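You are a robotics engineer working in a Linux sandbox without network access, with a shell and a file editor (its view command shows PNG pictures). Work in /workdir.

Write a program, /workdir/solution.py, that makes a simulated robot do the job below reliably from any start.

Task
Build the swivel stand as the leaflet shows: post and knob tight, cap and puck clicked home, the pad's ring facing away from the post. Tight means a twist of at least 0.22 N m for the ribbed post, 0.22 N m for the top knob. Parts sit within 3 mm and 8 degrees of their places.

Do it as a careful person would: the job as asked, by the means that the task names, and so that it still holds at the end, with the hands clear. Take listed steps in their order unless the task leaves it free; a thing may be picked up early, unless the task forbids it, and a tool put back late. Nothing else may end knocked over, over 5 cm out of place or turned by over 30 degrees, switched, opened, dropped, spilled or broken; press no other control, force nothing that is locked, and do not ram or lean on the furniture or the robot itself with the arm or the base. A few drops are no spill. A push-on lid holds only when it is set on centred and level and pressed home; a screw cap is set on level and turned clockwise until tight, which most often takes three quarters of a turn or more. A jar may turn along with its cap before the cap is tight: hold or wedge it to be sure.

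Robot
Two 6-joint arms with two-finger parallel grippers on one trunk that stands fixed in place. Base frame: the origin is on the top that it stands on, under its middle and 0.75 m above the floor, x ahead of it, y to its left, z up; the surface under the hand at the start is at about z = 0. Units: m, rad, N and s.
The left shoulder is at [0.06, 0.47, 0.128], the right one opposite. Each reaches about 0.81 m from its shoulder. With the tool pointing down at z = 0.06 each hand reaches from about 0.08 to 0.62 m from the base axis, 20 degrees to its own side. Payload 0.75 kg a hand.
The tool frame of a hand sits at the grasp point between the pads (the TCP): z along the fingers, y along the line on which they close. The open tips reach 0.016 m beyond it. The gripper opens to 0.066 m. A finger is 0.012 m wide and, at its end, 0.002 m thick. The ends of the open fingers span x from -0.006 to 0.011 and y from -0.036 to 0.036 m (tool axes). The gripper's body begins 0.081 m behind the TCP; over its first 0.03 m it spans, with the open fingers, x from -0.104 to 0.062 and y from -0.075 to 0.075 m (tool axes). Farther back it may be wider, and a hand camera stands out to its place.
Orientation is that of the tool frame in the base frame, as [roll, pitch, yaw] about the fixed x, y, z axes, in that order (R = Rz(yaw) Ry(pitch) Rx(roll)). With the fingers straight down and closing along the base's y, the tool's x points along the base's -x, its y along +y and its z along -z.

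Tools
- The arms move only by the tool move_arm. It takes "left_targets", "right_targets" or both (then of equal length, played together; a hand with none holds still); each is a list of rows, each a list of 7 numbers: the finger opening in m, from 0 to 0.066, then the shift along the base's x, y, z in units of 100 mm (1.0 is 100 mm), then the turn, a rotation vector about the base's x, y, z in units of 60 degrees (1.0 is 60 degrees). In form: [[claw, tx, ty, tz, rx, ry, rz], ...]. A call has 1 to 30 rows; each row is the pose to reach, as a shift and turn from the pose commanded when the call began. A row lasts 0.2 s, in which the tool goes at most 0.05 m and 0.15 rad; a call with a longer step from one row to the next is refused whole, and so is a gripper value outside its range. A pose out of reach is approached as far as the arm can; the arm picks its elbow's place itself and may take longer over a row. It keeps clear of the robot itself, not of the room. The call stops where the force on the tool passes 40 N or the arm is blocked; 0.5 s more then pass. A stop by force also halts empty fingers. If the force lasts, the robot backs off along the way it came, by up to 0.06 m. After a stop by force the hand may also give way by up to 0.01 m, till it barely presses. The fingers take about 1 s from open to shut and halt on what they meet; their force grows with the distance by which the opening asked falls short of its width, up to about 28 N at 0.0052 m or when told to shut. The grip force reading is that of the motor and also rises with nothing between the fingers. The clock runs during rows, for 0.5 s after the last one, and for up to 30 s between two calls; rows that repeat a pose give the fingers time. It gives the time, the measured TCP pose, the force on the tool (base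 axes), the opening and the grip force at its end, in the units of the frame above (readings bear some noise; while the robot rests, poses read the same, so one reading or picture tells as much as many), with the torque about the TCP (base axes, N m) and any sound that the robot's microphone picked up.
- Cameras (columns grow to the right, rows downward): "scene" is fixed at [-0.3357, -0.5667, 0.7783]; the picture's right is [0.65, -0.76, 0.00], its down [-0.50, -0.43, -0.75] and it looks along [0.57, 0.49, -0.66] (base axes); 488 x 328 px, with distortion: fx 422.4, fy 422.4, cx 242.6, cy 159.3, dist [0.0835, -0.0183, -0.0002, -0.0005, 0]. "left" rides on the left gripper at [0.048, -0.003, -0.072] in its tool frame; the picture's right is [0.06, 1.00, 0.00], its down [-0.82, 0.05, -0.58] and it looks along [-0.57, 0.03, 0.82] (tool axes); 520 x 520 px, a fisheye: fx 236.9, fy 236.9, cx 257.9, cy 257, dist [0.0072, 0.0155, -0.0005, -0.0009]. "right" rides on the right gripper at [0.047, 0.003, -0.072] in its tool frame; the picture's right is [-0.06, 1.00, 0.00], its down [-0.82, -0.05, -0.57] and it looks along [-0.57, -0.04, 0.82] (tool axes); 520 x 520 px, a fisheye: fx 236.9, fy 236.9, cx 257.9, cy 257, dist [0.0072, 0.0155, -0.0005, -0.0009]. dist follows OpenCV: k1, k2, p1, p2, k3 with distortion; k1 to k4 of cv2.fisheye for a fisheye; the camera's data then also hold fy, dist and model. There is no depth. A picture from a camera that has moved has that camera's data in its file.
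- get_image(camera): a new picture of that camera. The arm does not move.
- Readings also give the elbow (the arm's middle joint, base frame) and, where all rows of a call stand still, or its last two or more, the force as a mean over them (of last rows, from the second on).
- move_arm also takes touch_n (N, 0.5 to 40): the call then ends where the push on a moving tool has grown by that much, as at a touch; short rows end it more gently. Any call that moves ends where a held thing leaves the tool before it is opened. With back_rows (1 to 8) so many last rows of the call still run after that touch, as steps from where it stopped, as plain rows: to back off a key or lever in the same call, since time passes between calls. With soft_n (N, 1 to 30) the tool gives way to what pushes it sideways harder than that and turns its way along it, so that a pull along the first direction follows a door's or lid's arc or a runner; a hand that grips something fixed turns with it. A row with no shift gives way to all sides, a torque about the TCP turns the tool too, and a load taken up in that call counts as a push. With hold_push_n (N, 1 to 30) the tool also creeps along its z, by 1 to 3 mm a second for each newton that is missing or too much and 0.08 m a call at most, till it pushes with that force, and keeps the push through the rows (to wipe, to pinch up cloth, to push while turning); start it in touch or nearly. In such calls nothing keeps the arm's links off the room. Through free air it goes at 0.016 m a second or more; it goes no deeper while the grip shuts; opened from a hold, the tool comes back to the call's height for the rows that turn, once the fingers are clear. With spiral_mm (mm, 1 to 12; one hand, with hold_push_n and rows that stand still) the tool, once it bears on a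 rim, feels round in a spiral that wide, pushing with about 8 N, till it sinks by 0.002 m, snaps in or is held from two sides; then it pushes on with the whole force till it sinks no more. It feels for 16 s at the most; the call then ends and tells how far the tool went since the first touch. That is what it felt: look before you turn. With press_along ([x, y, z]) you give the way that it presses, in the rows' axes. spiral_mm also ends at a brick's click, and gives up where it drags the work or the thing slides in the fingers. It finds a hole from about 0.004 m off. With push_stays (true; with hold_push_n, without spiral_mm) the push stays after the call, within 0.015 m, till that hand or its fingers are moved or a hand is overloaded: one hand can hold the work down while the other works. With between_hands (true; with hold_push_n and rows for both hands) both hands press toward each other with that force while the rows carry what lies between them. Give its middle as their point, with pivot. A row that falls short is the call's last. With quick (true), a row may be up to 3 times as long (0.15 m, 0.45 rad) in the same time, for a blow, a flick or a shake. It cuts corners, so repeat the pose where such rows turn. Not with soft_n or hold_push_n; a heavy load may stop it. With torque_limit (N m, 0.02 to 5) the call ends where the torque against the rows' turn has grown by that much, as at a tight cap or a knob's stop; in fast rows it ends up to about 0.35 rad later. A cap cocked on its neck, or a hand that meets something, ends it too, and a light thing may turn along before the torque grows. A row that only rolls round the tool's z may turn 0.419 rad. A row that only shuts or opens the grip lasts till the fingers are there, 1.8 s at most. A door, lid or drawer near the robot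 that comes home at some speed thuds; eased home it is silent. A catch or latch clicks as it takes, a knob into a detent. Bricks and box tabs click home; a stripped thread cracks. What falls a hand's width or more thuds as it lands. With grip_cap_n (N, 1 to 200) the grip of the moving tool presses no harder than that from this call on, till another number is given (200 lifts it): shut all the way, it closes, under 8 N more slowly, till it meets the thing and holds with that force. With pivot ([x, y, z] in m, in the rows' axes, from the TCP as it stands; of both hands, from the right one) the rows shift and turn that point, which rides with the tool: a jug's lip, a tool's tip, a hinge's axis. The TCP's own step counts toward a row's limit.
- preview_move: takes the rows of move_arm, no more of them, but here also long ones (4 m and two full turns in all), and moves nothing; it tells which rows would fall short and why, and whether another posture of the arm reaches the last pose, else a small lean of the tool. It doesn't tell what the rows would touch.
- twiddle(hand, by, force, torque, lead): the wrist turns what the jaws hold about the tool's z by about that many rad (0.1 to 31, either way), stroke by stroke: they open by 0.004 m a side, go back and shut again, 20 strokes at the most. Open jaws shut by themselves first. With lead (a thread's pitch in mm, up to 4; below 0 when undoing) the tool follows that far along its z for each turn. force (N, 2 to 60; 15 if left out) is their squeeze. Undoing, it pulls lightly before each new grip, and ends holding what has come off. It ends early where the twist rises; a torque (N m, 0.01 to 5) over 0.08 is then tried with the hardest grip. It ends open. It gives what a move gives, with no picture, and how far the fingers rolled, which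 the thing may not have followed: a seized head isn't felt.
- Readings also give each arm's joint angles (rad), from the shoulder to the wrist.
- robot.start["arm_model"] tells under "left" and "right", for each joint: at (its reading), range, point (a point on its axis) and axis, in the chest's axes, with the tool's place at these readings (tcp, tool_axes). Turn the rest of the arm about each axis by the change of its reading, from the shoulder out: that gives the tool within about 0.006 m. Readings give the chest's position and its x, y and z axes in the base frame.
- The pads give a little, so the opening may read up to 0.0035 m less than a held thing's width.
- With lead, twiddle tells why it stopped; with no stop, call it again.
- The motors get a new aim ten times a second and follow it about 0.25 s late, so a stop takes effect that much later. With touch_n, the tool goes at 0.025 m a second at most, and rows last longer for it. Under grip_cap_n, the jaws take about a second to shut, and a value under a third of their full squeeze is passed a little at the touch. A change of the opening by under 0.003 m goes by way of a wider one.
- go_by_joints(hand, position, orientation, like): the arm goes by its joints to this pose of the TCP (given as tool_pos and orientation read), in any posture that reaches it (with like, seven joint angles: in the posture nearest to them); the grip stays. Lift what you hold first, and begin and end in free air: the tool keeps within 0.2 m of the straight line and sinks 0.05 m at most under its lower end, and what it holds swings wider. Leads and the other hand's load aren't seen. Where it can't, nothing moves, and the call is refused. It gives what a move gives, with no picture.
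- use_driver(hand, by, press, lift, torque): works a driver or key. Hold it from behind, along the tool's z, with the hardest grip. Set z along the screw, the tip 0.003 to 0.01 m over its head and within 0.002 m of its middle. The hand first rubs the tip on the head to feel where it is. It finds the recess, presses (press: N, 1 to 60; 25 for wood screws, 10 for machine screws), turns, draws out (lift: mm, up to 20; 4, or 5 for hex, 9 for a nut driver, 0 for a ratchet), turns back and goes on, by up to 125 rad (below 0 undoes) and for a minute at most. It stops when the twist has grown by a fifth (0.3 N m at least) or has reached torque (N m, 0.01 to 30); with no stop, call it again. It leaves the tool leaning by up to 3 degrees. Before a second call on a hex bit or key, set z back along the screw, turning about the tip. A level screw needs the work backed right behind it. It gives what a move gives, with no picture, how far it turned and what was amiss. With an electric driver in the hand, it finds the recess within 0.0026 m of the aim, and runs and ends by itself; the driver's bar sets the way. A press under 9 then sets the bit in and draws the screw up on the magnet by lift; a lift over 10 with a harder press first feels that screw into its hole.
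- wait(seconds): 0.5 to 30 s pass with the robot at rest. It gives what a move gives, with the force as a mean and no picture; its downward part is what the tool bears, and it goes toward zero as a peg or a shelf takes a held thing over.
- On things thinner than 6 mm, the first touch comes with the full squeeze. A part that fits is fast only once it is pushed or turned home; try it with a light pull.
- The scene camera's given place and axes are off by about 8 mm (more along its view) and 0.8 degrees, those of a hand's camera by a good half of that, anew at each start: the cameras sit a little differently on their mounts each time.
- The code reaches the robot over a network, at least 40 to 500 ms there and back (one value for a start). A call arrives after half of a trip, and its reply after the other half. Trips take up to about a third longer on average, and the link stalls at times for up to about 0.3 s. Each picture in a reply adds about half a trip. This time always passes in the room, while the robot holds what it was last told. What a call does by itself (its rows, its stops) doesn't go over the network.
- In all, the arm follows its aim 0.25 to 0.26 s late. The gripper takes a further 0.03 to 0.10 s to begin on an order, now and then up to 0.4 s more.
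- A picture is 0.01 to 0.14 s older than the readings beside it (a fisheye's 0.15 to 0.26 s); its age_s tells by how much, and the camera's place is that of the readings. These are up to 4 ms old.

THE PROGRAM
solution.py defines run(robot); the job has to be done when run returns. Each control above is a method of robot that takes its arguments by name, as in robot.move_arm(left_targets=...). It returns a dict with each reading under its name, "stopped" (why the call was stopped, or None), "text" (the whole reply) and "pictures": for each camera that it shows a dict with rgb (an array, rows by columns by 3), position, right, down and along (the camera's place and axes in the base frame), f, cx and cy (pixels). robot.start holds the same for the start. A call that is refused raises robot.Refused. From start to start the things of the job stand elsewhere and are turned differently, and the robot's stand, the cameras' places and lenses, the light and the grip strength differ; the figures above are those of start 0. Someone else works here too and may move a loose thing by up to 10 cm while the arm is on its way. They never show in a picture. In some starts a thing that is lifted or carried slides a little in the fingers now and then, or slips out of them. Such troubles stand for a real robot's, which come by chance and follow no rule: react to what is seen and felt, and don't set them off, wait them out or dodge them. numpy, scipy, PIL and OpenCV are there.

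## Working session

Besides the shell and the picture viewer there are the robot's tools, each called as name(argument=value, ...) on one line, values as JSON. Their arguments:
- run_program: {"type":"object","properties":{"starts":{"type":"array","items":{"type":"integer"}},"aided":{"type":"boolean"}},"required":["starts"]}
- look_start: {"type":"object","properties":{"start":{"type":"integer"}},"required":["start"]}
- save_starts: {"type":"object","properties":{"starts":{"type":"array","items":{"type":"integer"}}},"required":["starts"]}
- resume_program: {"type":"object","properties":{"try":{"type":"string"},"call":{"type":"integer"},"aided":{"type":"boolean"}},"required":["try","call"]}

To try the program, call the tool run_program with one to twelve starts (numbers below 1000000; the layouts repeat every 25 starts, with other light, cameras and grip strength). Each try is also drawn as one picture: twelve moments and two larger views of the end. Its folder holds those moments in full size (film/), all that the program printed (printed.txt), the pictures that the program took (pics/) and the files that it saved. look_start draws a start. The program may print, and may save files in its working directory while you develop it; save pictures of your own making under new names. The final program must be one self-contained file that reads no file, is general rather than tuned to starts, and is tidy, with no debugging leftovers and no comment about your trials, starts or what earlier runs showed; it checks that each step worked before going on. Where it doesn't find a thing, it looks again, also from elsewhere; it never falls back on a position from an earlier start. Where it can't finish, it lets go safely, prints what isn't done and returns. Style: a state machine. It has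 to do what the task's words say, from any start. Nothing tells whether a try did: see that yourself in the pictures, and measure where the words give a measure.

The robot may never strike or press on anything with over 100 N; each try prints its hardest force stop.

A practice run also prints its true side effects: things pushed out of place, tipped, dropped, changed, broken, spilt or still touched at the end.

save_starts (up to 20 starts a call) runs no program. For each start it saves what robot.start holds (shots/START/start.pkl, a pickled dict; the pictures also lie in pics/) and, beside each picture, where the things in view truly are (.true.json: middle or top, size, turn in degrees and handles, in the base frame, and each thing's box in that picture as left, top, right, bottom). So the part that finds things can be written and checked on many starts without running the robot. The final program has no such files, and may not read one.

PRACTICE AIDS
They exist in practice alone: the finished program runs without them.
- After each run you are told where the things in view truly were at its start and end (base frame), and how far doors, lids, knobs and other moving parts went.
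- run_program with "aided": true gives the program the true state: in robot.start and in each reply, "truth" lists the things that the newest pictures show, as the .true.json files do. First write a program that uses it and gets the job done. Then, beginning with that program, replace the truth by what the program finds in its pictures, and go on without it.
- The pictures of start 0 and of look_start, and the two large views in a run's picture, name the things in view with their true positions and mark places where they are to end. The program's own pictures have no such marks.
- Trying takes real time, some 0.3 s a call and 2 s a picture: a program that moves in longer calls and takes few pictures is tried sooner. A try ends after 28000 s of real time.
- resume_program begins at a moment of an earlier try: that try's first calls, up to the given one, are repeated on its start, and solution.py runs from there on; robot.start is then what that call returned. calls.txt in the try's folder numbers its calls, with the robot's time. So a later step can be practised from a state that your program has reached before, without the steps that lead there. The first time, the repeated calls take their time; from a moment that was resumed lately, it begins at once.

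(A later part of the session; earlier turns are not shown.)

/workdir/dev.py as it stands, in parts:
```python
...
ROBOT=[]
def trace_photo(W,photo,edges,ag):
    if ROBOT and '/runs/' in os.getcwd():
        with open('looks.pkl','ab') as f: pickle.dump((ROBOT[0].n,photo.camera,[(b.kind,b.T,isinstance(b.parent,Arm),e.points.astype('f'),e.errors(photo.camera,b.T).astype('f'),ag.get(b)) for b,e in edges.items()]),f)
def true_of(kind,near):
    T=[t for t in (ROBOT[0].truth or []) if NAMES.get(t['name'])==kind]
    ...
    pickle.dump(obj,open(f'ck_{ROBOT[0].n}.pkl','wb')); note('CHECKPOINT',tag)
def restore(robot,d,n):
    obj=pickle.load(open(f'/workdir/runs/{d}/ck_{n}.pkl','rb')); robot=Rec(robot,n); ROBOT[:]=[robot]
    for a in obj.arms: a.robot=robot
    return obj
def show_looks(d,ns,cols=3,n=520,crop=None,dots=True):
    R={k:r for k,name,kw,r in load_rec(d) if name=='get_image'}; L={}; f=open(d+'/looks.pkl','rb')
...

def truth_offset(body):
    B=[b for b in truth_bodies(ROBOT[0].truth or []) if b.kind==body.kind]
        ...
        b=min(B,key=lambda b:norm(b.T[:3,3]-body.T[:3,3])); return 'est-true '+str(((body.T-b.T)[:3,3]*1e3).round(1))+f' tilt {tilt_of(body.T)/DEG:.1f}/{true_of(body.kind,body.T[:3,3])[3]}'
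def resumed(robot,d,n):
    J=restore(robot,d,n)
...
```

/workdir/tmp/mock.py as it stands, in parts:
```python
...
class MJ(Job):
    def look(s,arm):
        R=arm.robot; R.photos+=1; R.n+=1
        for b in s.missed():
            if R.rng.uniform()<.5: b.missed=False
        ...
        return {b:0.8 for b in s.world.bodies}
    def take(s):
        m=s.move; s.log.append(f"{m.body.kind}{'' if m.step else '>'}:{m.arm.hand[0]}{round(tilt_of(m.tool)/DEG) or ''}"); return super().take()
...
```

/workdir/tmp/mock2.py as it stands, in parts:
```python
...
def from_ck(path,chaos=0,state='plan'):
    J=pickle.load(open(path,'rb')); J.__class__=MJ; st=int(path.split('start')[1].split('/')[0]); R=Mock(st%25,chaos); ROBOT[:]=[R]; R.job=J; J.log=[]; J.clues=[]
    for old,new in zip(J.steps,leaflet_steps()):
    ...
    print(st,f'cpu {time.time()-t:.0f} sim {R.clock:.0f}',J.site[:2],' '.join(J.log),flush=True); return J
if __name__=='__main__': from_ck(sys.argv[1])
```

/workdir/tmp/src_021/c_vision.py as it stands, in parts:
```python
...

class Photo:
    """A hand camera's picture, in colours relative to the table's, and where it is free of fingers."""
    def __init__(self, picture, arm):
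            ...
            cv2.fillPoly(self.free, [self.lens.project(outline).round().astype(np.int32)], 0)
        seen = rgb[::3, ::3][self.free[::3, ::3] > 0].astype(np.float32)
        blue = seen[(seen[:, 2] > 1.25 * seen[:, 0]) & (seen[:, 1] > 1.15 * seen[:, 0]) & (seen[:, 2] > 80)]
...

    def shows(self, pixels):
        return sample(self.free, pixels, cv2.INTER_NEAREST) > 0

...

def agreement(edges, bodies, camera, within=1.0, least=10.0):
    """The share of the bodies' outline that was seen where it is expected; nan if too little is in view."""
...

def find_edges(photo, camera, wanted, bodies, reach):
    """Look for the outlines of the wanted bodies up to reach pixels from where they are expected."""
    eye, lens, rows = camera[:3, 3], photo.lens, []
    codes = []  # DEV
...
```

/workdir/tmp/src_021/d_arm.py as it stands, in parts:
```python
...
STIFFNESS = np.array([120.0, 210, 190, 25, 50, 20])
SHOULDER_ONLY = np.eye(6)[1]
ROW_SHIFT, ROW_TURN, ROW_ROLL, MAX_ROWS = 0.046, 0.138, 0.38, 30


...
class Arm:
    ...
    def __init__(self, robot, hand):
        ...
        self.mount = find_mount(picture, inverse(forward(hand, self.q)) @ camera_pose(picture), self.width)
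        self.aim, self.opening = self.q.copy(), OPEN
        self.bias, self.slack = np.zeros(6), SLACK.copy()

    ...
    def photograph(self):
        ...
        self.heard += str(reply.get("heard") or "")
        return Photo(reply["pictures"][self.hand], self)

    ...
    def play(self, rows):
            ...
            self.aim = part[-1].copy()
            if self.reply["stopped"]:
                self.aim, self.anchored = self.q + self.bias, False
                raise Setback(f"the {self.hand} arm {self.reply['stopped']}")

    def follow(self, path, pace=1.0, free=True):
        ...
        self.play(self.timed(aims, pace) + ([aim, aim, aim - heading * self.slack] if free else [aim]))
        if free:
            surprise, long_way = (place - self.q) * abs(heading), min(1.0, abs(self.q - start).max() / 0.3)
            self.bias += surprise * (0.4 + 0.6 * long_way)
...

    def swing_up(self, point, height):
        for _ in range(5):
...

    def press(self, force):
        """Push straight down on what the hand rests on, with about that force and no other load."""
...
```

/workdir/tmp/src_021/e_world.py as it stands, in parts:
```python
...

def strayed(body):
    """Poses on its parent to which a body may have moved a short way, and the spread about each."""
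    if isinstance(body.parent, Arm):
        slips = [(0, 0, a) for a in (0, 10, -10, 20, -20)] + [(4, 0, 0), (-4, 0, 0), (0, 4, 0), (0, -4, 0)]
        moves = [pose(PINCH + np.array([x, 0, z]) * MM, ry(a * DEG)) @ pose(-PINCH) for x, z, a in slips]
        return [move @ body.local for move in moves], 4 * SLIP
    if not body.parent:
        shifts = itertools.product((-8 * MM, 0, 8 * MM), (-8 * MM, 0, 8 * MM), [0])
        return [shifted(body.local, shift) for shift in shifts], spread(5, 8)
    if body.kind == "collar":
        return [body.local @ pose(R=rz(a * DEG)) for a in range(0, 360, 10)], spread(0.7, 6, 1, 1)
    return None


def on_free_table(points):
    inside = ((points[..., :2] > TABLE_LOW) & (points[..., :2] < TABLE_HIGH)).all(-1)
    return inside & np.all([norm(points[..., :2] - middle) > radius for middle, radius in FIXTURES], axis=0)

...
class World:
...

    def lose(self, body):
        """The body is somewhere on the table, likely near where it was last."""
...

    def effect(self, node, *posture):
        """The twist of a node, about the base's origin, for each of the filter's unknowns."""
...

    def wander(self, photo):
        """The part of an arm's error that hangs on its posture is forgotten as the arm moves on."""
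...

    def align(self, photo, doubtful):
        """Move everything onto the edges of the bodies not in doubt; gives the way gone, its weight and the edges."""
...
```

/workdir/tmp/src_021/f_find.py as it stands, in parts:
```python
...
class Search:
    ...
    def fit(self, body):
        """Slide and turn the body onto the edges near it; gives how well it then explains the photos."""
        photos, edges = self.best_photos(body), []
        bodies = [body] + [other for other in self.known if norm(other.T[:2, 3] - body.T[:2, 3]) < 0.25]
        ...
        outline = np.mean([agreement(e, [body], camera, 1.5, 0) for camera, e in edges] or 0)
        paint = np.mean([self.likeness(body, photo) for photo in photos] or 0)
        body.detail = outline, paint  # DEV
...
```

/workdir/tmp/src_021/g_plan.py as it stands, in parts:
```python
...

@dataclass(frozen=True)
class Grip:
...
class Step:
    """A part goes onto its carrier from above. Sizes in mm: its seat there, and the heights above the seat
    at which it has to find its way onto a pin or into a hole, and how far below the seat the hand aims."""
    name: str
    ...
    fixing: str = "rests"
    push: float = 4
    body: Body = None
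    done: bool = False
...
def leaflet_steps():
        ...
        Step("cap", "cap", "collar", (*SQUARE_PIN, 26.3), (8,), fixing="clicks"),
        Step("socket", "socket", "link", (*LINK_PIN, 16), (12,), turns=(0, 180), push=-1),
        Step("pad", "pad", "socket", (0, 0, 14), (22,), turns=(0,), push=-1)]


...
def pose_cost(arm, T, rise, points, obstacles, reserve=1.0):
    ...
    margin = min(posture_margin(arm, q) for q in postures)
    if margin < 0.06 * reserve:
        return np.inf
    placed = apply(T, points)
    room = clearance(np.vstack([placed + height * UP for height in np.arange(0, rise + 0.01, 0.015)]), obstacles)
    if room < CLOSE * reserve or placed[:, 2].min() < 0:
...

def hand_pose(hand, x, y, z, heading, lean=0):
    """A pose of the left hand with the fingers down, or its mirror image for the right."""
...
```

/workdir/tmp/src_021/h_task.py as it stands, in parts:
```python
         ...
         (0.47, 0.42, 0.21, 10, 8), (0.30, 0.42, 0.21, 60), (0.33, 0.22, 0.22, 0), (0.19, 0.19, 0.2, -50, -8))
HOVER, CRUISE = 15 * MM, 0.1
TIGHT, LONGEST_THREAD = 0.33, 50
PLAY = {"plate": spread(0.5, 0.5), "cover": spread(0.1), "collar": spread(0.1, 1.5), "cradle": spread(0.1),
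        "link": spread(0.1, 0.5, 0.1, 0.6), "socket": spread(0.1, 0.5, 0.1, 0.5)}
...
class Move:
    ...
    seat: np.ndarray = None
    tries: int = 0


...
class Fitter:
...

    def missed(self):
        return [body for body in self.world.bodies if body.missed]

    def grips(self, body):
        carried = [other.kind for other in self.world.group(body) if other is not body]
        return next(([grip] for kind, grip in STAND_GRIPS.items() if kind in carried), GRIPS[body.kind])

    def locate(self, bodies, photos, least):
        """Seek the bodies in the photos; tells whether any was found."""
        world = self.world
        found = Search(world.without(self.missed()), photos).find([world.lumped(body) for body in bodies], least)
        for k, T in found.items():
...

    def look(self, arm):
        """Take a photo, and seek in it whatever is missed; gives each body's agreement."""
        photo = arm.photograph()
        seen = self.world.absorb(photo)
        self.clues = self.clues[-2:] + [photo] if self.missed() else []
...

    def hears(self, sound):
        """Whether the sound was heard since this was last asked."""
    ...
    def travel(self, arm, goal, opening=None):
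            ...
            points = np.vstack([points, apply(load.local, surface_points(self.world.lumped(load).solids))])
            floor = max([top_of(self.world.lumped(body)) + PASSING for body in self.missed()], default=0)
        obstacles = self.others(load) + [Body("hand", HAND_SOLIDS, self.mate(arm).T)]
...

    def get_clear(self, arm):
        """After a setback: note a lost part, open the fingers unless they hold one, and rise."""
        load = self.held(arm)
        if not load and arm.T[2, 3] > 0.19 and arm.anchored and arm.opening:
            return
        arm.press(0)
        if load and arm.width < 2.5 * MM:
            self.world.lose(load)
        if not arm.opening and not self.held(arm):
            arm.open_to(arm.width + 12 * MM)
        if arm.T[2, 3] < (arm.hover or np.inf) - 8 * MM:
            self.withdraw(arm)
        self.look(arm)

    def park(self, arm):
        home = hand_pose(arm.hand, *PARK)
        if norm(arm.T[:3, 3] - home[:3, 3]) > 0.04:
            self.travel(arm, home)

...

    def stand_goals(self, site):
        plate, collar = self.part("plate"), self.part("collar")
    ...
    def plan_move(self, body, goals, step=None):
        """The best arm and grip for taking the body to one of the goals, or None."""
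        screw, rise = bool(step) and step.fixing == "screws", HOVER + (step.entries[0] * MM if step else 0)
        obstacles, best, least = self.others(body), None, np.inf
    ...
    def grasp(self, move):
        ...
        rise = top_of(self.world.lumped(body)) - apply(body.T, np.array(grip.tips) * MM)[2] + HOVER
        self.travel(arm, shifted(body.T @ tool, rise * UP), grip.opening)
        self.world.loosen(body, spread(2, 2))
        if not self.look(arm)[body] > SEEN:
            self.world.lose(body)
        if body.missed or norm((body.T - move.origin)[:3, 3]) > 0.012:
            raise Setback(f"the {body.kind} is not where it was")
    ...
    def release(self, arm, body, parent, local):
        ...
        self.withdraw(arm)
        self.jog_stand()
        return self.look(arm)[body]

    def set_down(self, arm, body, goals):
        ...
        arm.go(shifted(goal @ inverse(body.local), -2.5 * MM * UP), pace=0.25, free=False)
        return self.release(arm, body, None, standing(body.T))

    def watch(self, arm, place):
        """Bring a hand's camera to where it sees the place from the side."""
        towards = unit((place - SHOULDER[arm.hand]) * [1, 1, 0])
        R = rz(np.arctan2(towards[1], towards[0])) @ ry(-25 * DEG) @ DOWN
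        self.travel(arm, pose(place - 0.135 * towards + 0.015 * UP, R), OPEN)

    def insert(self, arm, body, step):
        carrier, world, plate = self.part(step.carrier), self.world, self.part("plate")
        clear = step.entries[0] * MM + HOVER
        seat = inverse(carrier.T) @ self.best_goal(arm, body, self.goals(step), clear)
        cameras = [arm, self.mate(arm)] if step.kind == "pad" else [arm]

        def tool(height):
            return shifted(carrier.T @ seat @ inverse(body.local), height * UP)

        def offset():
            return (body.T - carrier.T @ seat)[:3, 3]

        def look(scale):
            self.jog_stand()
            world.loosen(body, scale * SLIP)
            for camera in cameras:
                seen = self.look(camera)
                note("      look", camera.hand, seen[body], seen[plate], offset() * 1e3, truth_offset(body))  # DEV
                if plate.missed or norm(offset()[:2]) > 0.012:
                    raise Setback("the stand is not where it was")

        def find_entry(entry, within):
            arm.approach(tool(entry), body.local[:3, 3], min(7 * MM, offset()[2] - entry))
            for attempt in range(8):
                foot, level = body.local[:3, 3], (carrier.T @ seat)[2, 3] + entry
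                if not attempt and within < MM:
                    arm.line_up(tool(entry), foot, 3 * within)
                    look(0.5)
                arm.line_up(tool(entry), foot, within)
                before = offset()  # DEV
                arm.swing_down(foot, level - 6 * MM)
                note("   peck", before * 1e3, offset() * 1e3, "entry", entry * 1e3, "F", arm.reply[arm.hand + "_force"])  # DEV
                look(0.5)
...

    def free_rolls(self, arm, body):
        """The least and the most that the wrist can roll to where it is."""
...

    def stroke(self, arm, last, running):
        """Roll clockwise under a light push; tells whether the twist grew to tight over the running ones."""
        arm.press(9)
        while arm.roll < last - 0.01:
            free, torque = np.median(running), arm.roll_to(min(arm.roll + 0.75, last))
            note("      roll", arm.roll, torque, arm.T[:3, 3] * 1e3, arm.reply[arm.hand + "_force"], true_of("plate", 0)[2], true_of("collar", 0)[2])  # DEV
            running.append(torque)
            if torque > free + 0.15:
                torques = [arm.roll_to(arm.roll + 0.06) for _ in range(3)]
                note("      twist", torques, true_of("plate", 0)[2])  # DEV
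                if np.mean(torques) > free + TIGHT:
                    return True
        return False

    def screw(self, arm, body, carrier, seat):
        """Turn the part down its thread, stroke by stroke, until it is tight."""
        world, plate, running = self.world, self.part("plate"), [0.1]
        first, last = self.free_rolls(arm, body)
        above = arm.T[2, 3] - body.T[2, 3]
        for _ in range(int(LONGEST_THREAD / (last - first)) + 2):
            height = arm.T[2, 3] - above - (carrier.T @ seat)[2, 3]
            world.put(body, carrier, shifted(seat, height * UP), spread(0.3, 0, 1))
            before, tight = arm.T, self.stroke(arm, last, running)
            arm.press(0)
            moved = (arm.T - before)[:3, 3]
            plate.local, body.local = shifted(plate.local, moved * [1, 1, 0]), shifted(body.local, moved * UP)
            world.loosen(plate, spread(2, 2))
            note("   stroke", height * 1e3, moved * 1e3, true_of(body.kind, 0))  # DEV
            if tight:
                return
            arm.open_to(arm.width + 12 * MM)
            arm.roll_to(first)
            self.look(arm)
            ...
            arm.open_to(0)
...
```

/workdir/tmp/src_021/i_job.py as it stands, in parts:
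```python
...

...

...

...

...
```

View /workdir/tmp/a.png

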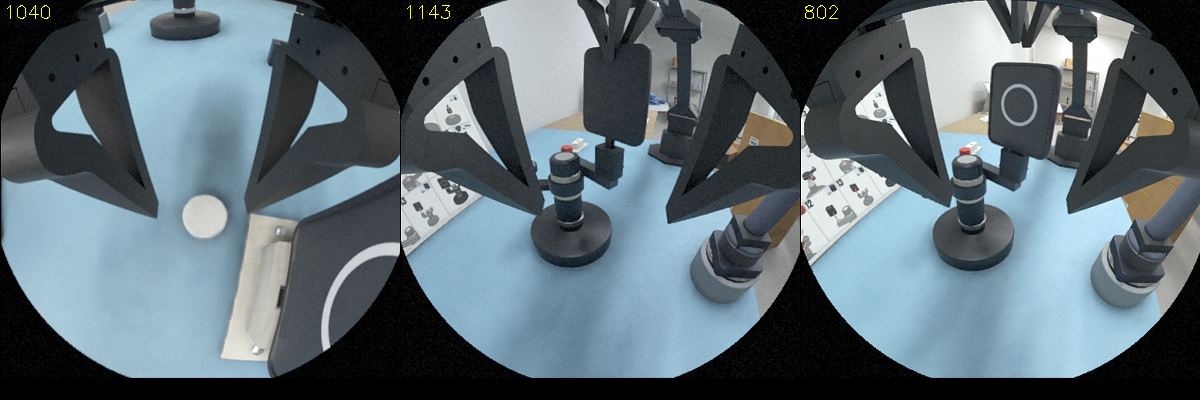

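```bash
cd /workdir && export OPENBLAS_NUM_THREADS=1; cat > tmp/e1.py <<'E'
import sys; sys.path.insert(0,'/workdir/tmp')
from ed import *
# ---- vision
between('c_vision.py','class Photo:','        seen = rgb[::3','''def free_view(lens, mount, opening, shape):
    """Which pixels of a hand's camera show the room and not the hand itself."""
    rows, columns = np.indices(shape)
    off_centre = np.hypot(columns - lens.centre[0], rows - lens.centre[1]) / lens.f
    free = ((off_centre < 1.135) & (rows < 455)).astype(np.uint8)
    free[:3] = free[:, :3] = free[:, -3:] = 0
    for side in (1, -1):
        corners = apply(inverse(mount), finger_points(FINGER_COVER, opening, side))
        outline = np.linspace(corners, np.roll(corners, -1, 0), 12, axis=1).reshape(-1, 3)
        cv2.fillPoly(free, [lens.project(outline).round().astype(np.int32)], 0)
    return free


class Photo:
    """A hand camera's picture, in colours relative to the table's, and where it is free of the hands."""

    def __init__(self, rgb, arm):
        self.arm, self.q, self.lens = arm, arm.q, arm.lens
        self.rgb = rgb  # DEV
        self.free = free_view(arm.lens, arm.mount, arm.width, rgb.shape[:2])
''')
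sub('c_vision.py','''    def shows(self, pixels):
''','''    def blank_out(self, points):
        """Leave out what a convex thing with these points covers."""
        sights = unit(apply(inverse(self.camera), points))
        pixels = self.lens.project(sights[sights[:, 2] > 0.1]).round().astype(np.int32)
        if len(pixels) > 2:
            outline = [cv2.convexHull(pixels)]
            cv2.polylines(cv2.fillPoly(self.free, outline, 0), outline, True, 0, 3)

    def shows(self, pixels):
''')
between('c_vision.py','def agreement(','def find_edges','''def agreement(views, bodies, within=1.0, least=10.0):
    """The share of the bodies' outline that was seen where it is expected; nan if too little is in view.
    Views are the edges found in each of some photos."""
    matched = [sum(edges[body].weights @ (abs(edges[body].errors(photo.camera, body.T)) < within) for body in bodies)
               for photo, edges in views.items()]
    expected = np.array([sum(edges[body].expected for body in bodies) for edges in views.values()])
    if expected.sum() < least:
        return np.nan
    return np.sqrt(expected) @ (matched / np.maximum(expected, 6.0)) / (np.sqrt(expected).sum() + 1e-9)


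''')
sub('c_vision.py','def find_edges(photo, camera, wanted, bodies, reach):','def find_edges(photo, wanted, bodies, reach):')
sub('c_vision.py','    eye, lens, rows = camera[:3, 3], photo.lens, []','    camera = photo.camera\n    eye, lens, rows = camera[:3, 3], photo.lens, []')
# ---- search
between('f_find.py','        photos, edges = self.best_photos(body), []','        paint = np.mean(','''        photos, prior = self.best_photos(body), np.diag(spread(6, 15) ** 2)
        bodies = [body] + [other for other in self.known if norm(other.T[:2, 3] - body.T[:2, 3]) < 0.25]
        for reach in (6, 3, 2):
            views = {photo: find_edges(photo, [body], bodies, reach) for photo in photos}
            for _ in range(3):
                terms = [edges[body].normal_equations(self.cameras[photo], body.T, reach / 2) for photo, edges in views.items()]
                H, g = sum((t[0] for t in terms), np.zeros((6, 6))), sum((t[1] for t in terms), np.zeros(6))
                body.local = nudged(body.local, -np.linalg.solve(np.eye(6) + prior @ H, prior @ g))
        outline = np.mean([agreement({photo: views[photo]}, [body], 1.5, 0) for photo in photos] or 0)
''')
# ---- arm
sub('d_arm.py','''        self.aim, self.opening = self.q.copy(), OPEN
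''','''        self.lens = Lens(picture)
        self.view = free_view(self.lens, self.mount, OPEN, picture["rgb"].shape[:2])
        self.aim, self.opening = self.q.copy(), OPEN
''')
sub('d_arm.py','Photo(reply["pictures"][self.hand], self)','Photo(reply["pictures"][self.hand]["rgb"], self)')
sub('d_arm.py','''            if self.reply["stopped"]:
                self.aim, self.anchored = self.q + self.bias, False
                raise Setback(f"the {self.hand} arm {self.reply['stopped']}")
''','''            if self.reply["stopped"] or f"{self.hand} hand out of reach" in self.reply["text"]:
                self.aim, self.anchored = self.q + self.bias, False
                raise Setback(f"the {self.hand} arm {self.reply['stopped'] or 'fell short'}")
''')
sub('d_arm.py','''        if free:
            surprise''','''        if free and self.reply[f"{self.hand}_force"][2] > TOUCH:
            raise Setback(f"the {self.hand} hand rests on something")
        if free:
            surprise''')
sub('d_arm.py','SHOULDER_ONLY = np.eye(6)[1]\n','SHOULDER_ONLY = np.eye(6)[1]\nTOUCH = 8.5\n')
between('d_arm.py','    def swing_up(','    def press(','''    def swing_on(self, point, height):
        """Carry on a swing down; as the joint is already led by its friction, the way is exact."""
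        aim = self.aim + self.swung(self.q, point, height) - self.q
        self.play(self.timed([aim], 0.15) + [aim])

    def swing_up(self, point, height):
        for _ in range(5):
            if apply(self.T, point)[2] < height:
                self.follow([self.swung(self.q, point, height + 3 * MM)], pace=0.3)

    def line_up(self, T, point, within):
        """Trim the other joints until a swing of the shoulder will bring the point to its place at T."""
        level = apply(T, point)[2]
        for attempt in range(8):
            self.swing_up(point, level + 2 * MM)
            q = self.swung(self.q, point, level)
            if self.is_at(q, T, point, within * (1 + attempt / 6), MM):
                return
            step = self.trim(q, T, point, 0.2 * MM, exact=[1]) * (1 - SHOULDER_ONLY)
            sink = apply(self.T, point)[2] - apply(self.true_pose(self.q + step), point)[2]
            if abs(sink) > 8 * MM or abs(step).max() > 0.05:
                self.approach(T, point, 7 * MM)
            else:
                self.swing_up(point, level + MM + sink)
                self.follow([self.q + step])

''')
# ---- world
between('e_world.py','def strayed(body):','def on_free_table','''def strayed(body):
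    """Poses on its parent to which a body may have moved a short way, and the spread about each."""
    if isinstance(body.parent, Arm):
        slips = [(0, 0, a) for a in (0, 10, -10, 20, -20)] + [(4, 0, 0), (-4, 0, 0), (0, 4, 0), (0, -4, 0)]
        moves = [pose(PINCH + np.array([x, 0, z]) * MM, ry(a * DEG)) @ pose(-PINCH) for x, z, a in slips]
        return [move @ body.local for move in moves], 4 * SLIP
    if not body.parent:
        shifts = itertools.product((-8 * MM, 0, 8 * MM), (-8 * MM, 0, 8 * MM), [0])
        return [shifted(body.local, shift) for shift in shifts], spread(5, 8)
    if body.kind == "collar":
        return [body.local @ pose(R=rz(a * DEG)) for a in range(0, 360, 10)], spread(0.7, 6, 1, 1)
    if body.kind == "pad":
        return [body.local @ pose(R=rx(a * DEG)) for a in (0, 3, -3, 7, -7)], spread(0.7, 2, 2, 2)
    return [], None


''')
between('e_world.py','    def lose(self, body):','    def effect(self, node','''    def missed(self):
        return [body for body in self.bodies if body.missed]

    def lose(self, body):
        """The body is to be sought on the table; till it is found, the hands keep clear of where it was."""
        self.put(body, None, standing(body.T) if isinstance(body.parent, Arm) else body.T, spread(4, 4))
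        body.missed = True

''')
between('e_world.py','    def align(self, photo',None,'''    def align(self, photos, doubtful):
        """Move everything onto the edges of the bodies not in doubt; gives the way gone, its weight and the views."""
        gone, present = np.zeros(len(self.P)), self.without(self.missed())
        for reach in (8, 4, 2):
            views = {photo: find_edges(photo, present, present, reach) for photo in photos}
            for _ in range(3):
                H, g = self.evidence(views, self.without(doubtful + self.missed()), reach / 2)
                gone = self.step(H, g, gone)
        return gone, H, views

    def absorb(self, photos, guesses=None):
        """Update everything from photos of one moment; gives the agreement of each body together with what it
        carries. Guesses are further poses to try for bodies that don't look as expected."""
        for photo in photos:
            self.wander(photo)
        gone, H, views = self.align(photos, [])
        present = [body for body in self.without(self.missed()) if body.kind not in SCENERY]
        guesses = {body: strayed(body) for body in present} | (guesses or {})
        suspects = [body for body in present if guesses[body][0] and agreement(views, self.group(body)) < 0.58]
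        if suspects:
            self.correct(-gone)
            gone = self.align(photos, suspects)[0]
            absent = [body for body in suspects if self.refit(photos, body, *guesses[body]) < 0.3]
            self.correct(-gone)
            gone, H, views = self.align(photos, absent)
        self.P = np.linalg.solve(np.eye(len(H)) + self.P @ H, self.P)
        self.P = (self.P + self.P.T) / 2
        seen = {body: agreement(views, self.group(body)) for body in present}
        for body in present:
            body.missed = not body.parent and agreement(views, self.group(body), least=20) < 0.25
        trace_photo(views, seen)  # DEV
        return {body: seen.get(body, 0.0) for body in self.bodies}

    def refit(self, photos, body, starts, sigma):
        """Fit a body and what it carries to the photos from each start, and move it if one of them does clearly
        better than its present pose. Gives the best agreement."""
        group, present, fits = self.group(body), body.local, []
        near = [other for other in self.without(self.missed()) if norm(other.T[:2, 3] - body.T[:2, 3]) < 0.15]
        for start in [present] + starts:
            body.local = start
            prior = self.P[body.slot, body.slot] if start is present else covariance(body, sigma)
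            gone = np.zeros(6)
            for reach in (10, 5, 2):
                views = {photo: find_edges(photo, group, near, reach) for photo in photos}
                for _ in range(2):
                    H, g = self.evidence(views, group, reach / 2)
                    step = -np.linalg.solve(np.eye(6) + prior @ H[body.slot, body.slot], prior @ g[body.slot] + gone)
                    body.correct(step)
                    gone += step
            fits.append((agreement(views, group, least=0), body.local))
        score, best = max(fits, key=lambda fit: fit[0])
        body.local = present
        if score < max(SEEN, fits[0][0]) + 0.12:
            return fits[0][0]
        note("      refit", body.kind, fits[0][0], score, twist_between(present, best) * 1e3)  # DEV
        self.put(body, body.parent, best, sigma / 2)
        return score

    def evidence(self, views, bodies, scale):
        H, g = np.zeros_like(self.P), np.zeros(len(self.P))
        for photo, edges in views.items():
            camera, camera_effect = photo.camera, self.effect(photo.arm, photo.q)
            for body in bodies:
                outline, T = edges[body], body.T
                if len(outline.points) > 5:
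                    A = adjoint(pose(-T[:3, 3])) @ (self.effect(body) - camera_effect)
                    own_H, own_g = outline.normal_equations(camera, T, scale)
                    soften = np.linalg.inv(np.eye(6) + own_H @ outline.bias(camera, T, photo.lens.f))
                    H, g = H + A.T @ soften @ own_H @ A, g + A.T @ soften @ own_g
        return H, g
''')
between('/workdir/dev.py','def trace_photo(W,photo,edges,ag):','def true_of','''def trace_photo(views,ag):
    if ROBOT and '/runs/' in os.getcwd():
        for i,(photo,edges) in enumerate(views.items()):
            with open('looks.pkl','ab') as f: pickle.dump((ROBOT[0].n-len(views)+1+i,photo.camera,[(b.kind,b.T,isinstance(b.parent,Arm),e.points.astype('f'),e.errors(photo.camera,b.T).astype('f'),ag.get(b)) for b,e in edges.items()]),f)
''')
E
python3 tmp/e1.py; python3 --version
```

```text
Python 3.13.15
```

```bash
cd /workdir && export OPENBLAS_NUM_THREADS=1; cat > tmp/e2.py <<'E'
import sys; sys.path.insert(0,'/workdir/tmp')
from ed import *
between('e_world.py','    def wander(self, photo):','    def align(','''    def forget(self, slot, kept, C):
        """Keep only a share of what is known of some unknowns, whose covariance is C when nothing is."""
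        self.P[slot] *= kept
        self.P[:, slot] *= kept
        self.P[slot, slot] += C * (1 - kept ** 2)

    def wander(self, photo):
        """The part of an arm's error that hangs on its posture is forgotten as the arm moves on."""
        arm = photo.arm
        kept = 0.97 * np.exp(-norm(photo.q - self.last_view.get(arm, np.inf)) / 0.4)
        self.forget(slice(arm.slot.start + 6, arm.slot.start + 12), kept, np.diag(DRIFT ** 2))
        arm.correct(np.r_[np.zeros(6), (kept - 1) * arm.drift, np.zeros(6)])
        self.last_view[arm] = photo.q

    def rattle(self, body, seat, play, kept=0.8):
        """The body may have moved within its play about its seat."""
        self.forget(body.slot, kept, covariance(body, play))
        body.local = nudged(seat, kept * twist_between(seat, body.local))

''')
# ---- plan
sub('g_plan.py','''at which it has to find its way onto a pin or into a hole, and how far below the seat the hand aims."""''','''at which it has to find its way onto a pin or into a hole. A frail carrier must not be pushed on."""''')
sub('g_plan.py','    push: float = 4\n','    frail: bool = False\n')
sub('g_plan.py','(12,), turns=(0, 180), push=-1)','(11,), turns=(0, 180), frail=True)')
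sub('g_plan.py','turns=(0,), push=-1)]\n','''turns=(0,), frail=True)]


PAD_IN_HOLDER = Step("pad", "pad", "holder", (0, 0, 7), (21,), turns=(0, 180))
''')
between('g_plan.py','    placed = apply(T, points)\n','def hand_pose','''    swept = np.array([apply(T, points) + height * UP for height in np.arange(0, rise + 0.01, 0.015)])
    tips, rest = (clearance(np.vstack(swept[:, (points[:, 2] > -3 * MM) == tip]), obstacles, 0.02) for tip in (True, False))
    if min(tips, rest) < CLOSE * reserve or swept[..., 2].min() < 0:
        return np.inf
    return (0.25 * abs(postures[0][5]) + abs(postures[0][3]) + 6 * max(0, 0.35 - margin)
            + 120 * max(0, 0.01 - tips) + 1e4 * (0.02 - rest) ** 2)


def viewpoint(arm, place, hands, bodies):
    """A pose from which the arm's camera sees the place well from the side, clear of the other hand at each
    of its stations; None if there is none."""
    spots = place + np.array(list(itertools.product((-15, 15), (-15, 15), (-10, 20)))) * MM
    ahead, best, least = place - SHOULDER[arm.hand], None, np.inf
    for distance, swing, slope in itertools.product(np.arange(0.15, 0.34, 0.03), range(-75, 76, 15), (20, 35)):
        facing = rz(np.arctan2(ahead[1], ahead[0]) + swing * DEG)
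        eye = place - distance * (facing @ ry(slope * DEG))[:, 0]
        cost = 20 * distance + 0.01 * (slope + abs(swing)) + (facing[:, 0] @ hands[0].T[:3, 0]) ** 2
        if cost < least:
            cost += 3 * (cast(bodies, eye, unit(spots - eye))[0] < norm(spots - eye) - 0.04).mean()
        for lean, roll in itertools.product((10, 25, 40), range(-90, 91, 30)) if cost < least else ():
            T = pose(eye, facing @ ry(-lean * DEG) @ DOWN @ rz(roll * DEG)) @ pose(-arm.mount[:3, 3])
            sights = unit(apply(inverse(T @ arm.mount), np.vstack([spots, place * [1, 1, 0]])))
            shown = sample(arm.view, arm.lens.project(sights), cv2.INTER_NEAREST) * (sights[:, 2] > 0.5)
            if shown.mean() > 0.7 and posture_margin(arm, arm.joints(T)) > 0.06:
                points = hand_points(OPEN)
                total = cost + 6 * (1 - shown.mean()) + 0.5 * pose_cost(arm, shifted(T, -0.02 * UP), 0.06, points, bodies, 8)
                if total < least and clearance(apply(T, points), hands) > 0.035:
                    best, least = T, total
    return best


''')
sub('g_plan.py','    if margin < 0.06 * reserve:','    if margin < 0.06 * min(reserve, 1):')
# ---- task
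between('h_task.py','PLAY = {','@dataclass','''PLAY = {"collar": spread(0.4, 2.5, 0.5, 0.7), "cradle": spread(0.4, 0, 0.5, 1.2),
        "link": spread(0.4, 2, 0.5, 1.5), "socket": spread(0.4, 2, 0.5, 1.5)}
HAND_SOLIDS = [box((98, 80), 0, -160, -76, DARK, at=(-32, 0)), box((30, 45), 0, -76, -20, DARK),
               box((50, 50), 0, -250, -160, DARK)]
ROLLING_HAND = [disc(136, -160, -76, DARK)]


''')
sub('h_task.py','    tries: int = 0\n','''    eyes: tuple = ()
    tries: int = 0

    def held_well(self):
        """Whether the part still lies in the fingers as it should for being fitted."""
        error = twist_between(inverse(self.tool), self.body.local)
        if self.step.fixing == "screws":
            return norm(error[3:5]) < 3.5 * DEG and norm(error[:2]) < 3 * MM
        return norm(error[3:5]) < 13 * DEG
''')
between('h_task.py','    def missed(self):','    def grips(','')
between('h_task.py','    def look(self, arm):','    def hears(','''    def photograph(self, arm):
        photo, mate = arm.photograph(), self.mate(arm)
        for points in [HAND_BODY] + [finger_points(FINGER_BODY, mate.width, side) for side in (1, -1)]:
            photo.blank_out(apply(mate.T, points))
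        return photo

    def look(self, *arms, guesses=None):
        """Take a photo with each arm, and seek in them whatever is missed; gives each body's agreement."""
        world, photos = self.world, [self.photograph(arm) for arm in arms]
        seen = world.absorb(photos, guesses)
        self.clues = self.clues[-2:] + photos if world.missed() else []
        if self.clues and self.locate(world.missed(), self.clues, 0.58):
            return world.absorb(photos, guesses)
        return seen

    def jog_stand(self):
        """Allow for what a touch may have done to the stand."""
        self.world.loosen(self.part("plate"), spread(0.5, 0.5))
        for step in self.steps:
            if step.done:
                play = PLAY.get(step.kind, spread(0.4, 0, 0.5, 0.4))
                self.world.rattle(step.body, step.nearest_seat(step.body.local), play)

    def stow_pad(self, pad):
        """Take the pad to be in its holder; that is looked at before it is gripped."""
        self.world.put(pad, self.part("holder"), pose(np.array(PAD_IN_HOLDER.seat) * MM), spread(1, 1, 0.3, 1.5))

''')
sub('h_task.py','world.without(self.missed())','world.without(world.missed())')
sub('h_task.py','for body in self.missed()]','for body in self.world.missed()]')
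between('h_task.py','    def get_clear(','    def park(','''    def get_clear(self, arm):
        """After a setback: note a lost part, open the fingers unless they hold one, and rise."""
        load = self.held(arm)
        arm.press(0)
        if load and arm.width < 2.5 * MM:
            (self.stow_pad if load.kind == "pad" else self.world.lose)(load)
        if not arm.opening and not self.held(arm):
            arm.open_to(arm.width + 12 * MM)
        if arm.T[2, 3] < (arm.hover or 0.19) - 8 * MM:
            self.withdraw(arm)

''')
sub('h_task.py','''        if norm(arm.T[:3, 3] - home[:3, 3]) > 0.04:
            self.travel(arm, home)''','''        if norm(arm.T[:3, 3] - home[:3, 3]) > 0.04:
            self.travel(arm, home)''')
sub('h_task.py','''    def stand_goals(''','''    def rise(self, step):
        """How far above its seat a part arrives: clear of its carrier, and of the knob beside it."""
        carrier, knob = self.part(step.carrier), self.part("knob")
        tops = [top_of(body) for body in (carrier, knob) if body is carrier or body.parent and body is not step.body]
        return max(max(tops) - apply(carrier.T, np.array(step.seat) * MM)[2], step.entries[0] * MM) + HOVER

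    def stand_goals(''')
sub('h_task.py','HOVER + (step.entries[0] * MM if step else 0)','self.rise(step) if step else HOVER')
sub('h_task.py','''        self.travel(arm, shifted(body.T @ tool, rise * UP), grip.opening)
''','''        if body.parent:
            rise = max(rise, top_of(body.parent) - body.T[2, 3] + HOVER)
        self.travel(arm, shifted(body.T @ tool, rise * UP), grip.opening)
''')
sub('h_task.py','''        if not self.look(arm)[body] > SEEN:
            self.world.lose(body)
        if body.missed or norm(''','''        seen = self.look(arm)[body] > SEEN
        if not seen and not body.parent:
            self.world.lose(body)
        if not seen or norm(''')
sub('h_task.py','''        self.withdraw(arm)
        self.jog_stand()
        return self.look(arm)[body]
''','''        self.jog_stand()
        self.withdraw(arm)
''')
between('h_task.py','        return self.release(arm, body, None','    def free_rolls','''        self.release(arm, body, None, standing(body.T))
        self.look(arm)

    def tool_at(self, move, height):
        """The tool's pose when the held part is that far above its seat."""
        return shifted(self.part(move.step.carrier).T @ move.seat @ inverse(move.body.local), height * UP)

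    def offset(self, move):
        return (move.body.T - self.part(move.step.carrier).T @ move.seat)[:3, 3]

    def bring(self, move):
        """Take the part above its seat, and the other hand to where it can watch from the side."""
        arm, step, mate = move.arm, move.step, self.mate(move.arm)
        rise = self.rise(step)
        goal = self.best_goal(arm, move.body, self.goals(step), rise)
        move.seat = inverse(self.part(step.carrier).T) @ goal
        hands = [Body("hand", HAND_SOLIDS, self.tool_at(move, height)) for height in (0, rise)]
        if step.fixing == "screws":
            hands.append(Body("hand", ROLLING_HAND, hands[0].T))
        if clearance(apply(mate.T, HAND_BODY), hands) < 0.025:
            self.park(mate)
        self.travel(arm, self.tool_at(move, rise))
        view = viewpoint(mate, goal[:3, 3] + step.entries[-1] * MM * UP, hands, self.others(move.body))
        move.eyes = (arm,) if view is None else (arm, mate)
        if view is not None:
            self.travel(mate, view, OPEN)
            note("   watch", (apply(view, mate.mount[:3, 3]) - goal[:3, 3]) * 1e3, mate.q)  # DEV

    def observe(self, move, slip):
        """Look at the held part and its carrier, and make sure that it can still go on."""
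        body, carrier = move.body, self.part(move.step.carrier)
        self.jog_stand()
        self.world.loosen(body, slip * SLIP)
        seen = self.look(*move.eyes)
        note("      look", seen[body], seen[carrier], self.offset(move) * 1e3, truth_offset(body, carrier))  # DEV
        if seen[carrier] < 0.2 or norm(self.offset(move)[:2]) > 0.015:
            raise Setback(f"the {carrier.kind} is not where it was")
        if seen[body] < 0.2 or not move.held_well():
            raise Setback(f"the {body.kind} has shifted in the fingers")
        self.best_goal(move.arm, body, [carrier.T @ move.seat], self.offset(move)[2] + HOVER)

    def find_entry(self, move, entry, within):
        """Dab the part down, round about where its way in should be, until it sinks below that height."""
        arm, body = move.arm, move.body
        arm.approach(self.tool_at(move, entry), body.local[:3, 3], min(7 * MM, self.offset(move)[2] - entry))
        arm.line_up(self.tool_at(move, entry), body.local[:3, 3], 3 * within)
        self.observe(move, 0.5)
        for attempt in range(10):
            foot, aside = body.local[:3, 3], 0.45 * MM * np.sqrt(max(0, attempt - 1)) * rz(2.4 * attempt)[:, 0]
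            aim = shifted(self.tool_at(move, entry), aside)
            arm.line_up(aim, foot, within)
            arm.swing_down(foot, apply(aim, foot)[2] + 1.5 * MM)
            before = self.offset(move)  # DEV
            arm.swing_on(foot, apply(aim, foot)[2] - DAB)
            note("   peck", before * 1e3, self.offset(move) * 1e3, "entry", entry * 1e3, "F", arm.reply[arm.hand + "_force"])  # DEV
            self.observe(move, 0.7)
            if self.offset(move)[2] < entry - DAB / 2:
                return
        raise Setback(f"the {move.step.name} does not go on")

    def insert(self, move):
        arm, body, step = move.arm, move.body, move.step
        self.observe(move, 2.5)
        arm.settle(self.tool_at(move, self.offset(move)[2]), body.local[:3, 3], 4 * MM, 10 * MM)
        for entry in step.entries:
            self.find_entry(move, entry * MM, (0.4 if entry == step.entries[-1] else 1.2) * MM)
        if step.frail:
            arm.swing_on(body.local[:3, 3], body.T[2, 3] - self.offset(move)[2] + 2.5 * MM)
            self.observe(move, 1)
        elif step.entries[-1] > 5:
            arm.go(self.tool_at(move, -3 * MM), pace=0.2, free=False)
        note("   down", self.offset(move) * 1e3, "F", arm.reply[arm.hand + "_force"])  # DEV
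        if step.fixing == "rests" and self.offset(move)[2] > max(6, step.entries[-1] / 2) * MM:
            raise Setback(f"the {step.name} sticks on its way down")

''')
sub('h_task.py','HOVER, CRUISE = 15 * MM, 0.1','HOVER, CRUISE, DAB = 15 * MM, 0.1, 4 * MM')
between('h_task.py','    def stroke(',None,'''    def stroke(self, arm, last, running):
        """Roll clockwise under a light push; tells whether the twist grew to tight over the running ones.
        For the last twist a harder push keeps the stand from turning along."""
        arm.press(9)
        while arm.roll < last - 0.01:
            free, torque = np.median(running), arm.roll_to(min(arm.roll + 0.375, last))
            note("      roll", arm.roll, torque, arm.T[:3, 3] * 1e3, arm.reply[arm.hand + "_force"], true_of("plate", 0)[2], true_of("collar", 0)[2])  # DEV
            running.append(min(torque, 0.15))
            if torque > free + 0.15:
                arm.press(21)
                torques = [torque]
                while len(torques) < 12 and arm.roll < last + 0.2 and torques[-1] > free + 0.1:
                    torques.append(arm.roll_to(arm.roll + 0.05))
                    if len(torques) > 3 and np.mean(torques[-3:]) > free + TIGHT:
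                        note("      twist", torques, true_of("plate", 0)[2], arm.reply[arm.hand + "_force"])  # DEV
                        return True
                note("      twist", torques, true_of("plate", 0)[2], arm.reply[arm.hand + "_force"])  # DEV
        return False

    def screw(self, move):
        """Turn the part down its thread, stroke by stroke, until it is tight."""
        arm, body, carrier = move.arm, move.body, self.part(move.step.carrier)
        world, plate, running = self.world, self.part("plate"), [0.1]
        first, last = self.free_rolls(arm, body)
        above = arm.T[2, 3] - body.T[2, 3]
        for _ in range(int(LONGEST_THREAD / max(last - first, 1)) + 2):
            height = arm.T[2, 3] - above - (carrier.T @ move.seat)[2, 3]
            world.put(body, carrier, shifted(move.seat, height * UP), spread(0.3, 0, 1))
            before, tight = arm.T, self.stroke(arm, last, running)
            arm.press(0)
            moved = (arm.T - before)[:3, 3]
            plate.local, body.local = shifted(plate.local, moved * [1, 1, 0]), shifted(body.local, moved * UP)
            world.loosen(plate, spread(2, 3))
            note("   stroke", height * 1e3, moved * 1e3, true_of(body.kind, 0))  # DEV
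            if tight:
                return
            arm.open_to(arm.width + 12 * MM)
            arm.roll_to(first)
            if not self.look(*move.eyes)[plate] > SEEN:
                raise Setback("the stand has moved")
            upright = rz(yaw_of(arm.T[:3, :3] @ DOWN)) @ DOWN
            arm.settle(pose(body.T[:3, 3] + above * UP, upright), np.zeros(3), 0.8 * MM, 1.5 * MM)
            arm.open_to(0)
        raise Setback(f"the {body.kind} does not come tight")
''')
# ---- job
sub('i_job.py','photos.append(arm.photograph())','photos.append(self.photograph(arm))')
sub('i_job.py','''world.put(Body("pad", SHAPES["pad"], pose()), self.part("holder"), pose(7 * MM * UP), spread(1, 1, 0.3, 1))''','''self.stow_pad(Body("pad", SHAPES["pad"], pose()))''')
sub('i_job.py','world.absorb(photo)','world.absorb([photo])')
sub('i_job.py','self.missed()','self.world.missed()',9)
between('i_job.py','    def take(self):',None,'''    def take(self):
        move, step = self.move, self.move.step
        self.grasp(move)
        if step and step.fixing != "rests" and step.sits(above=step.entries[0] - 1.5):
            move.seat, move.eyes = step.nearest_seat(move.body.local), (move.arm,)
            return self.tighten if step.fixing == "screws" else self.click
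        self.lift(move)
        return self.fit if step else self.put_down

    def put_down(self):
        self.park(self.mate(self.move.arm))
        self.set_down(self.move.arm, self.move.body, self.move.goals)
        note("   set down", truth_offset(self.move.body))  # DEV
        return self.plan

    def put_back(self):
        """Return the held part to where it lay, or to a free spot, so that it can be gripped anew."""
        move = self.move
        if move.body.kind == "pad":
            move.step = replace(PAD_IN_HOLDER, body=move.body)
            return self.fit
        origin, outline = standing(move.origin), surface_points(move.body.solids)
        free = clearance(apply(origin, outline), self.others(move.body)) > 0.01
        move.step, move.goals = None, [origin] * int(free) + next(self.free_places(move.body, [move.arm]))
        return self.put_down

    def fit(self):
        checkpoint(self, "fit")  # DEV
        move = self.move
        if move.step in self.steps and (move.tries > 2 or self.part("plate").missed or not move.held_well()):
            return self.put_back
        self.hears("snap")
        self.bring(move)
        self.insert(move)
        return {"rests": self.let_go, "screws": self.tighten, "clicks": self.click}[move.step.fixing]

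    def tighten(self):
        self.screw(self.move)
        return self.let_go

    def click(self):
        arm, body = self.move.arm, self.move.body
        for force in (12, 19, 26):
            arm.press(force)
            note("   press", force, arm.T[2, 3] * 1e3, arm.reply[arm.hand + "_force"], true_of(body.kind, 0))  # DEV
            if self.hears("snap"):
                return self.let_go
        if self.held(arm):
            raise Setback(f"the {body.kind} does not click")
        return self.let_go

    def let_go(self):
        move = self.move
        if move.body.kind == "socket":
            move.seat = pose(move.seat[:3, 3])  # It is the same either way round, and the pad's turn counts from it.
        self.release(move.arm, move.body, self.part(move.step.carrier), move.seat)
        return self.check

    def check(self):
        body, step, seat = self.move.body, self.move.step, self.move.seat
        stuck = [shifted(seat, height * MM * UP) for height in np.arange(0, step.entries[-1] + 3, 4)]
        seen = self.look(*self.move.eyes, guesses={body: (stuck + strayed(body)[0], spread(1, 4, 2, 3))})
        note("   seen", seen[body], twist_between(seat, body.local) * 1e3, true_of(body.kind, body.T[:3, 3]))  # DEV
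        if seen[body] < 0.2 < seen[self.part("plate")]:
            self.world.lose(body)
        if seen[body] < 0.2 or not step.sits():
            raise Setback(f"the {step.name} does not sit right")
        step.done = True
        return self.plan

    def recover(self):
        """Get the hands clear and look; then go on with the part that is still held, if any."""
        move, step = self.move, self.step or self.steps[-1]
        step.setbacks += 1
        if step.setbacks > MOST_TRIES:
            return self.finish
        for arm in self.arms:
            self.get_clear(arm)
        if not self.world.bodies:
            return self.survey
        self.look(*self.arms)
        if not move or not self.held(move.arm):
            return self.plan
        move.tries += 1
        return self.fit if move.step else self.put_back if move.tries > 2 else self.put_down

    def finish(self):
        for arm in self.arms:
            self.park(arm)
        print("Not done:", [step.name for step in self.steps if not step.done])


def work(robot, job, state):
    while state:
        try:
            state = state()
        except (Setback, robot.Refused) as trouble:
            note("SETBACK", trouble)  # DEV
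            state = None if state == job.finish else job.recover
''')
sub('i_job.py','''            next(step for step in self.steps if step.kind == "cap").done = False
''','''            self.hears("snap")
            next(step for step in self.steps if step.kind == "cap").done = False
''')
between('/workdir/dev.py','def truth_offset(body):','def resumed','''def truth_offset(body,other=None):
    def err(body):
        B=[b for b in truth_bodies(ROBOT[0].truth or []) if b.kind==body.kind]
        return (body.T-min(B,key=lambda b:norm(b.T[:3,3]-body.T[:3,3])).T)[:3,3] if B else np.nan*UP
    return 'err '+str(((err(body)-(err(other) if other else 0))*1e3).round(1))+f' tilt {tilt_of(body.T)/DEG:.1f}/{true_of(body.kind,body.T[:3,3])[3]}'
''')
sub('/workdir/dev.py',"'push'","'frail'"); sub('/workdir/tmp/mock2.py',"'push'","'frail'")
sub('/workdir/dev.py',"    for a in obj.arms: a.robot=robot\n","    for a in obj.arms: a.robot=robot\n    upgrade(obj,d)\n")
sub('/workdir/dev.py',"def restore(",'''def upgrade(J,d):
    for a in J.arms:
        if not hasattr(a,'lens'):
            a.lens=Lens(pickle.load(open(f'/workdir/runs/{d}/rec.pkl','rb'))[3]['pictures'][a.hand]); a.view=free_view(a.lens,a.mount,OPEN,(520,520))
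def restore(''')
sub('/workdir/tmp/mock2.py',"J.__class__=MJ;","upgrade(J,path.split('/')[-2]); J.__class__=MJ;")
sub('/workdir/tmp/mock.py','''    def look(s,arm):
        R=arm.robot; R.photos+=1; R.n+=1
        for b in s.missed():''','''    def look(s,*arms,guesses=None):
        arm=arms[0]; R=arm.robot; R.photos+=len(arms); R.n+=len(arms)
        for b in s.world.missed():''')
sub('/workdir/tmp/mock.py','''    def take(s):''','''    def bring(s,m):
        super().bring(m); a=m.eyes[-1]; v=apply(a.T,a.mount[:3,3])-(s.part(m.step.carrier).T@m.seat)[:3,3]-m.step.entries[-1]*MM*UP
        if len(m.eyes)<2: s.log.append('(blind)')
        elif os.environ.get('V'): s.log.append(f'({norm(v)*100:.0f},{np.arctan2(v[1],v[0])/DEG:.0f},{np.arcsin(unit(v)[2])/DEG:.0f},r{a.q[5]:.1f})')
    def take(s):''')
sub('/workdir/tmp/mock2.py',"if __name__=='__main__': from_ck(sys.argv[1])","""def first_ck(d): return min(glob.glob(d+'/ck_*.pkl'),key=lambda f:int(f.split('ck_')[1][:-4]))
if __name__=='__main__':
    for p in sys.argv[1:]: from_ck(p if p.endswith('.pkl') else first_ck(p),int(os.environ.get('CHAOS',0)))""")
E
python3 tmp/e2.py && V=1 timeout 550 python3 tmp/mock2.py runs/021_start0 runs/021_start2 runs/021_start7
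```

```text
0 cpu 87 sim 429 [ 0.18 -0.01] glide>:r socket>:r plate>:l slug:l (30,-132,20,r0.0) slug:l (24,-70,35,r0.2) slug:l (27,-137,35,r-0.4) slug:l (24,-78,35,r-2.4) cover:l (24,-135,20,r0.4) trim:r !the left arm finds no free way trim:r !the left arm finds no free way trim:r !the left arm finds no free way trim:r !the left arm finds no free way trim:r !the left arm finds no free way Not done: ['trim ring', 'post', 'lower glide ring', 'collar', 'upper glide ring', 'knob', 'cradle', 'link', 'puck', 'cap', 'socket', 'pad']
2 cpu 81 sim 392 [ 0.24 -0.01] glide>:r plate>:r slug:l (27,-52,35,r-0.5) slug:l (27,-107,35,r-1.3) slug:l (24,-36,35,r-0.3) slug:l (24,-116,35,r-1.3) cover:l20 (24,-51,35,r-0.1) trim:r !the left arm finds no free way trim:r !the left arm finds no free way trim:r !the left arm finds no free way trim:r !the left arm finds no free way trim:r !the left arm finds no free way Not done: ['trim ring', 'post', 'lower glide ring', 'collar', 'upper glide ring', 'knob', 'cradle', 'link', 'puck', 'cap', 'socket', 'pad']
7 cpu 88 sim 665 [ 0.21 -0.01] socket>:r plate>:l slug:l (24,-50,35,r-0.2) slug:r (24,45,35,r-0.1) slug:l (24,-61,35,r-0.1) slug:l10 (27,-127,35,r-0.9) cover:l (27,-138,20,r0.3) trim:l (27,-138,20,r0.2) post:l (27,-138,20,r0.2) glide:r20 (21,92,20,r0.4) collar>:r20 collar:r !the left arm finds no free way collar:r !the left arm finds no free way collar:r !the left arm finds no free way collar:r !the left arm finds no free way collar:r !the left arm finds no free way Not done: ['collar', 'upper glide ring', 'knob', 'cradle', 'link', 'puck', 'cap', 'socket', 'pad']
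```

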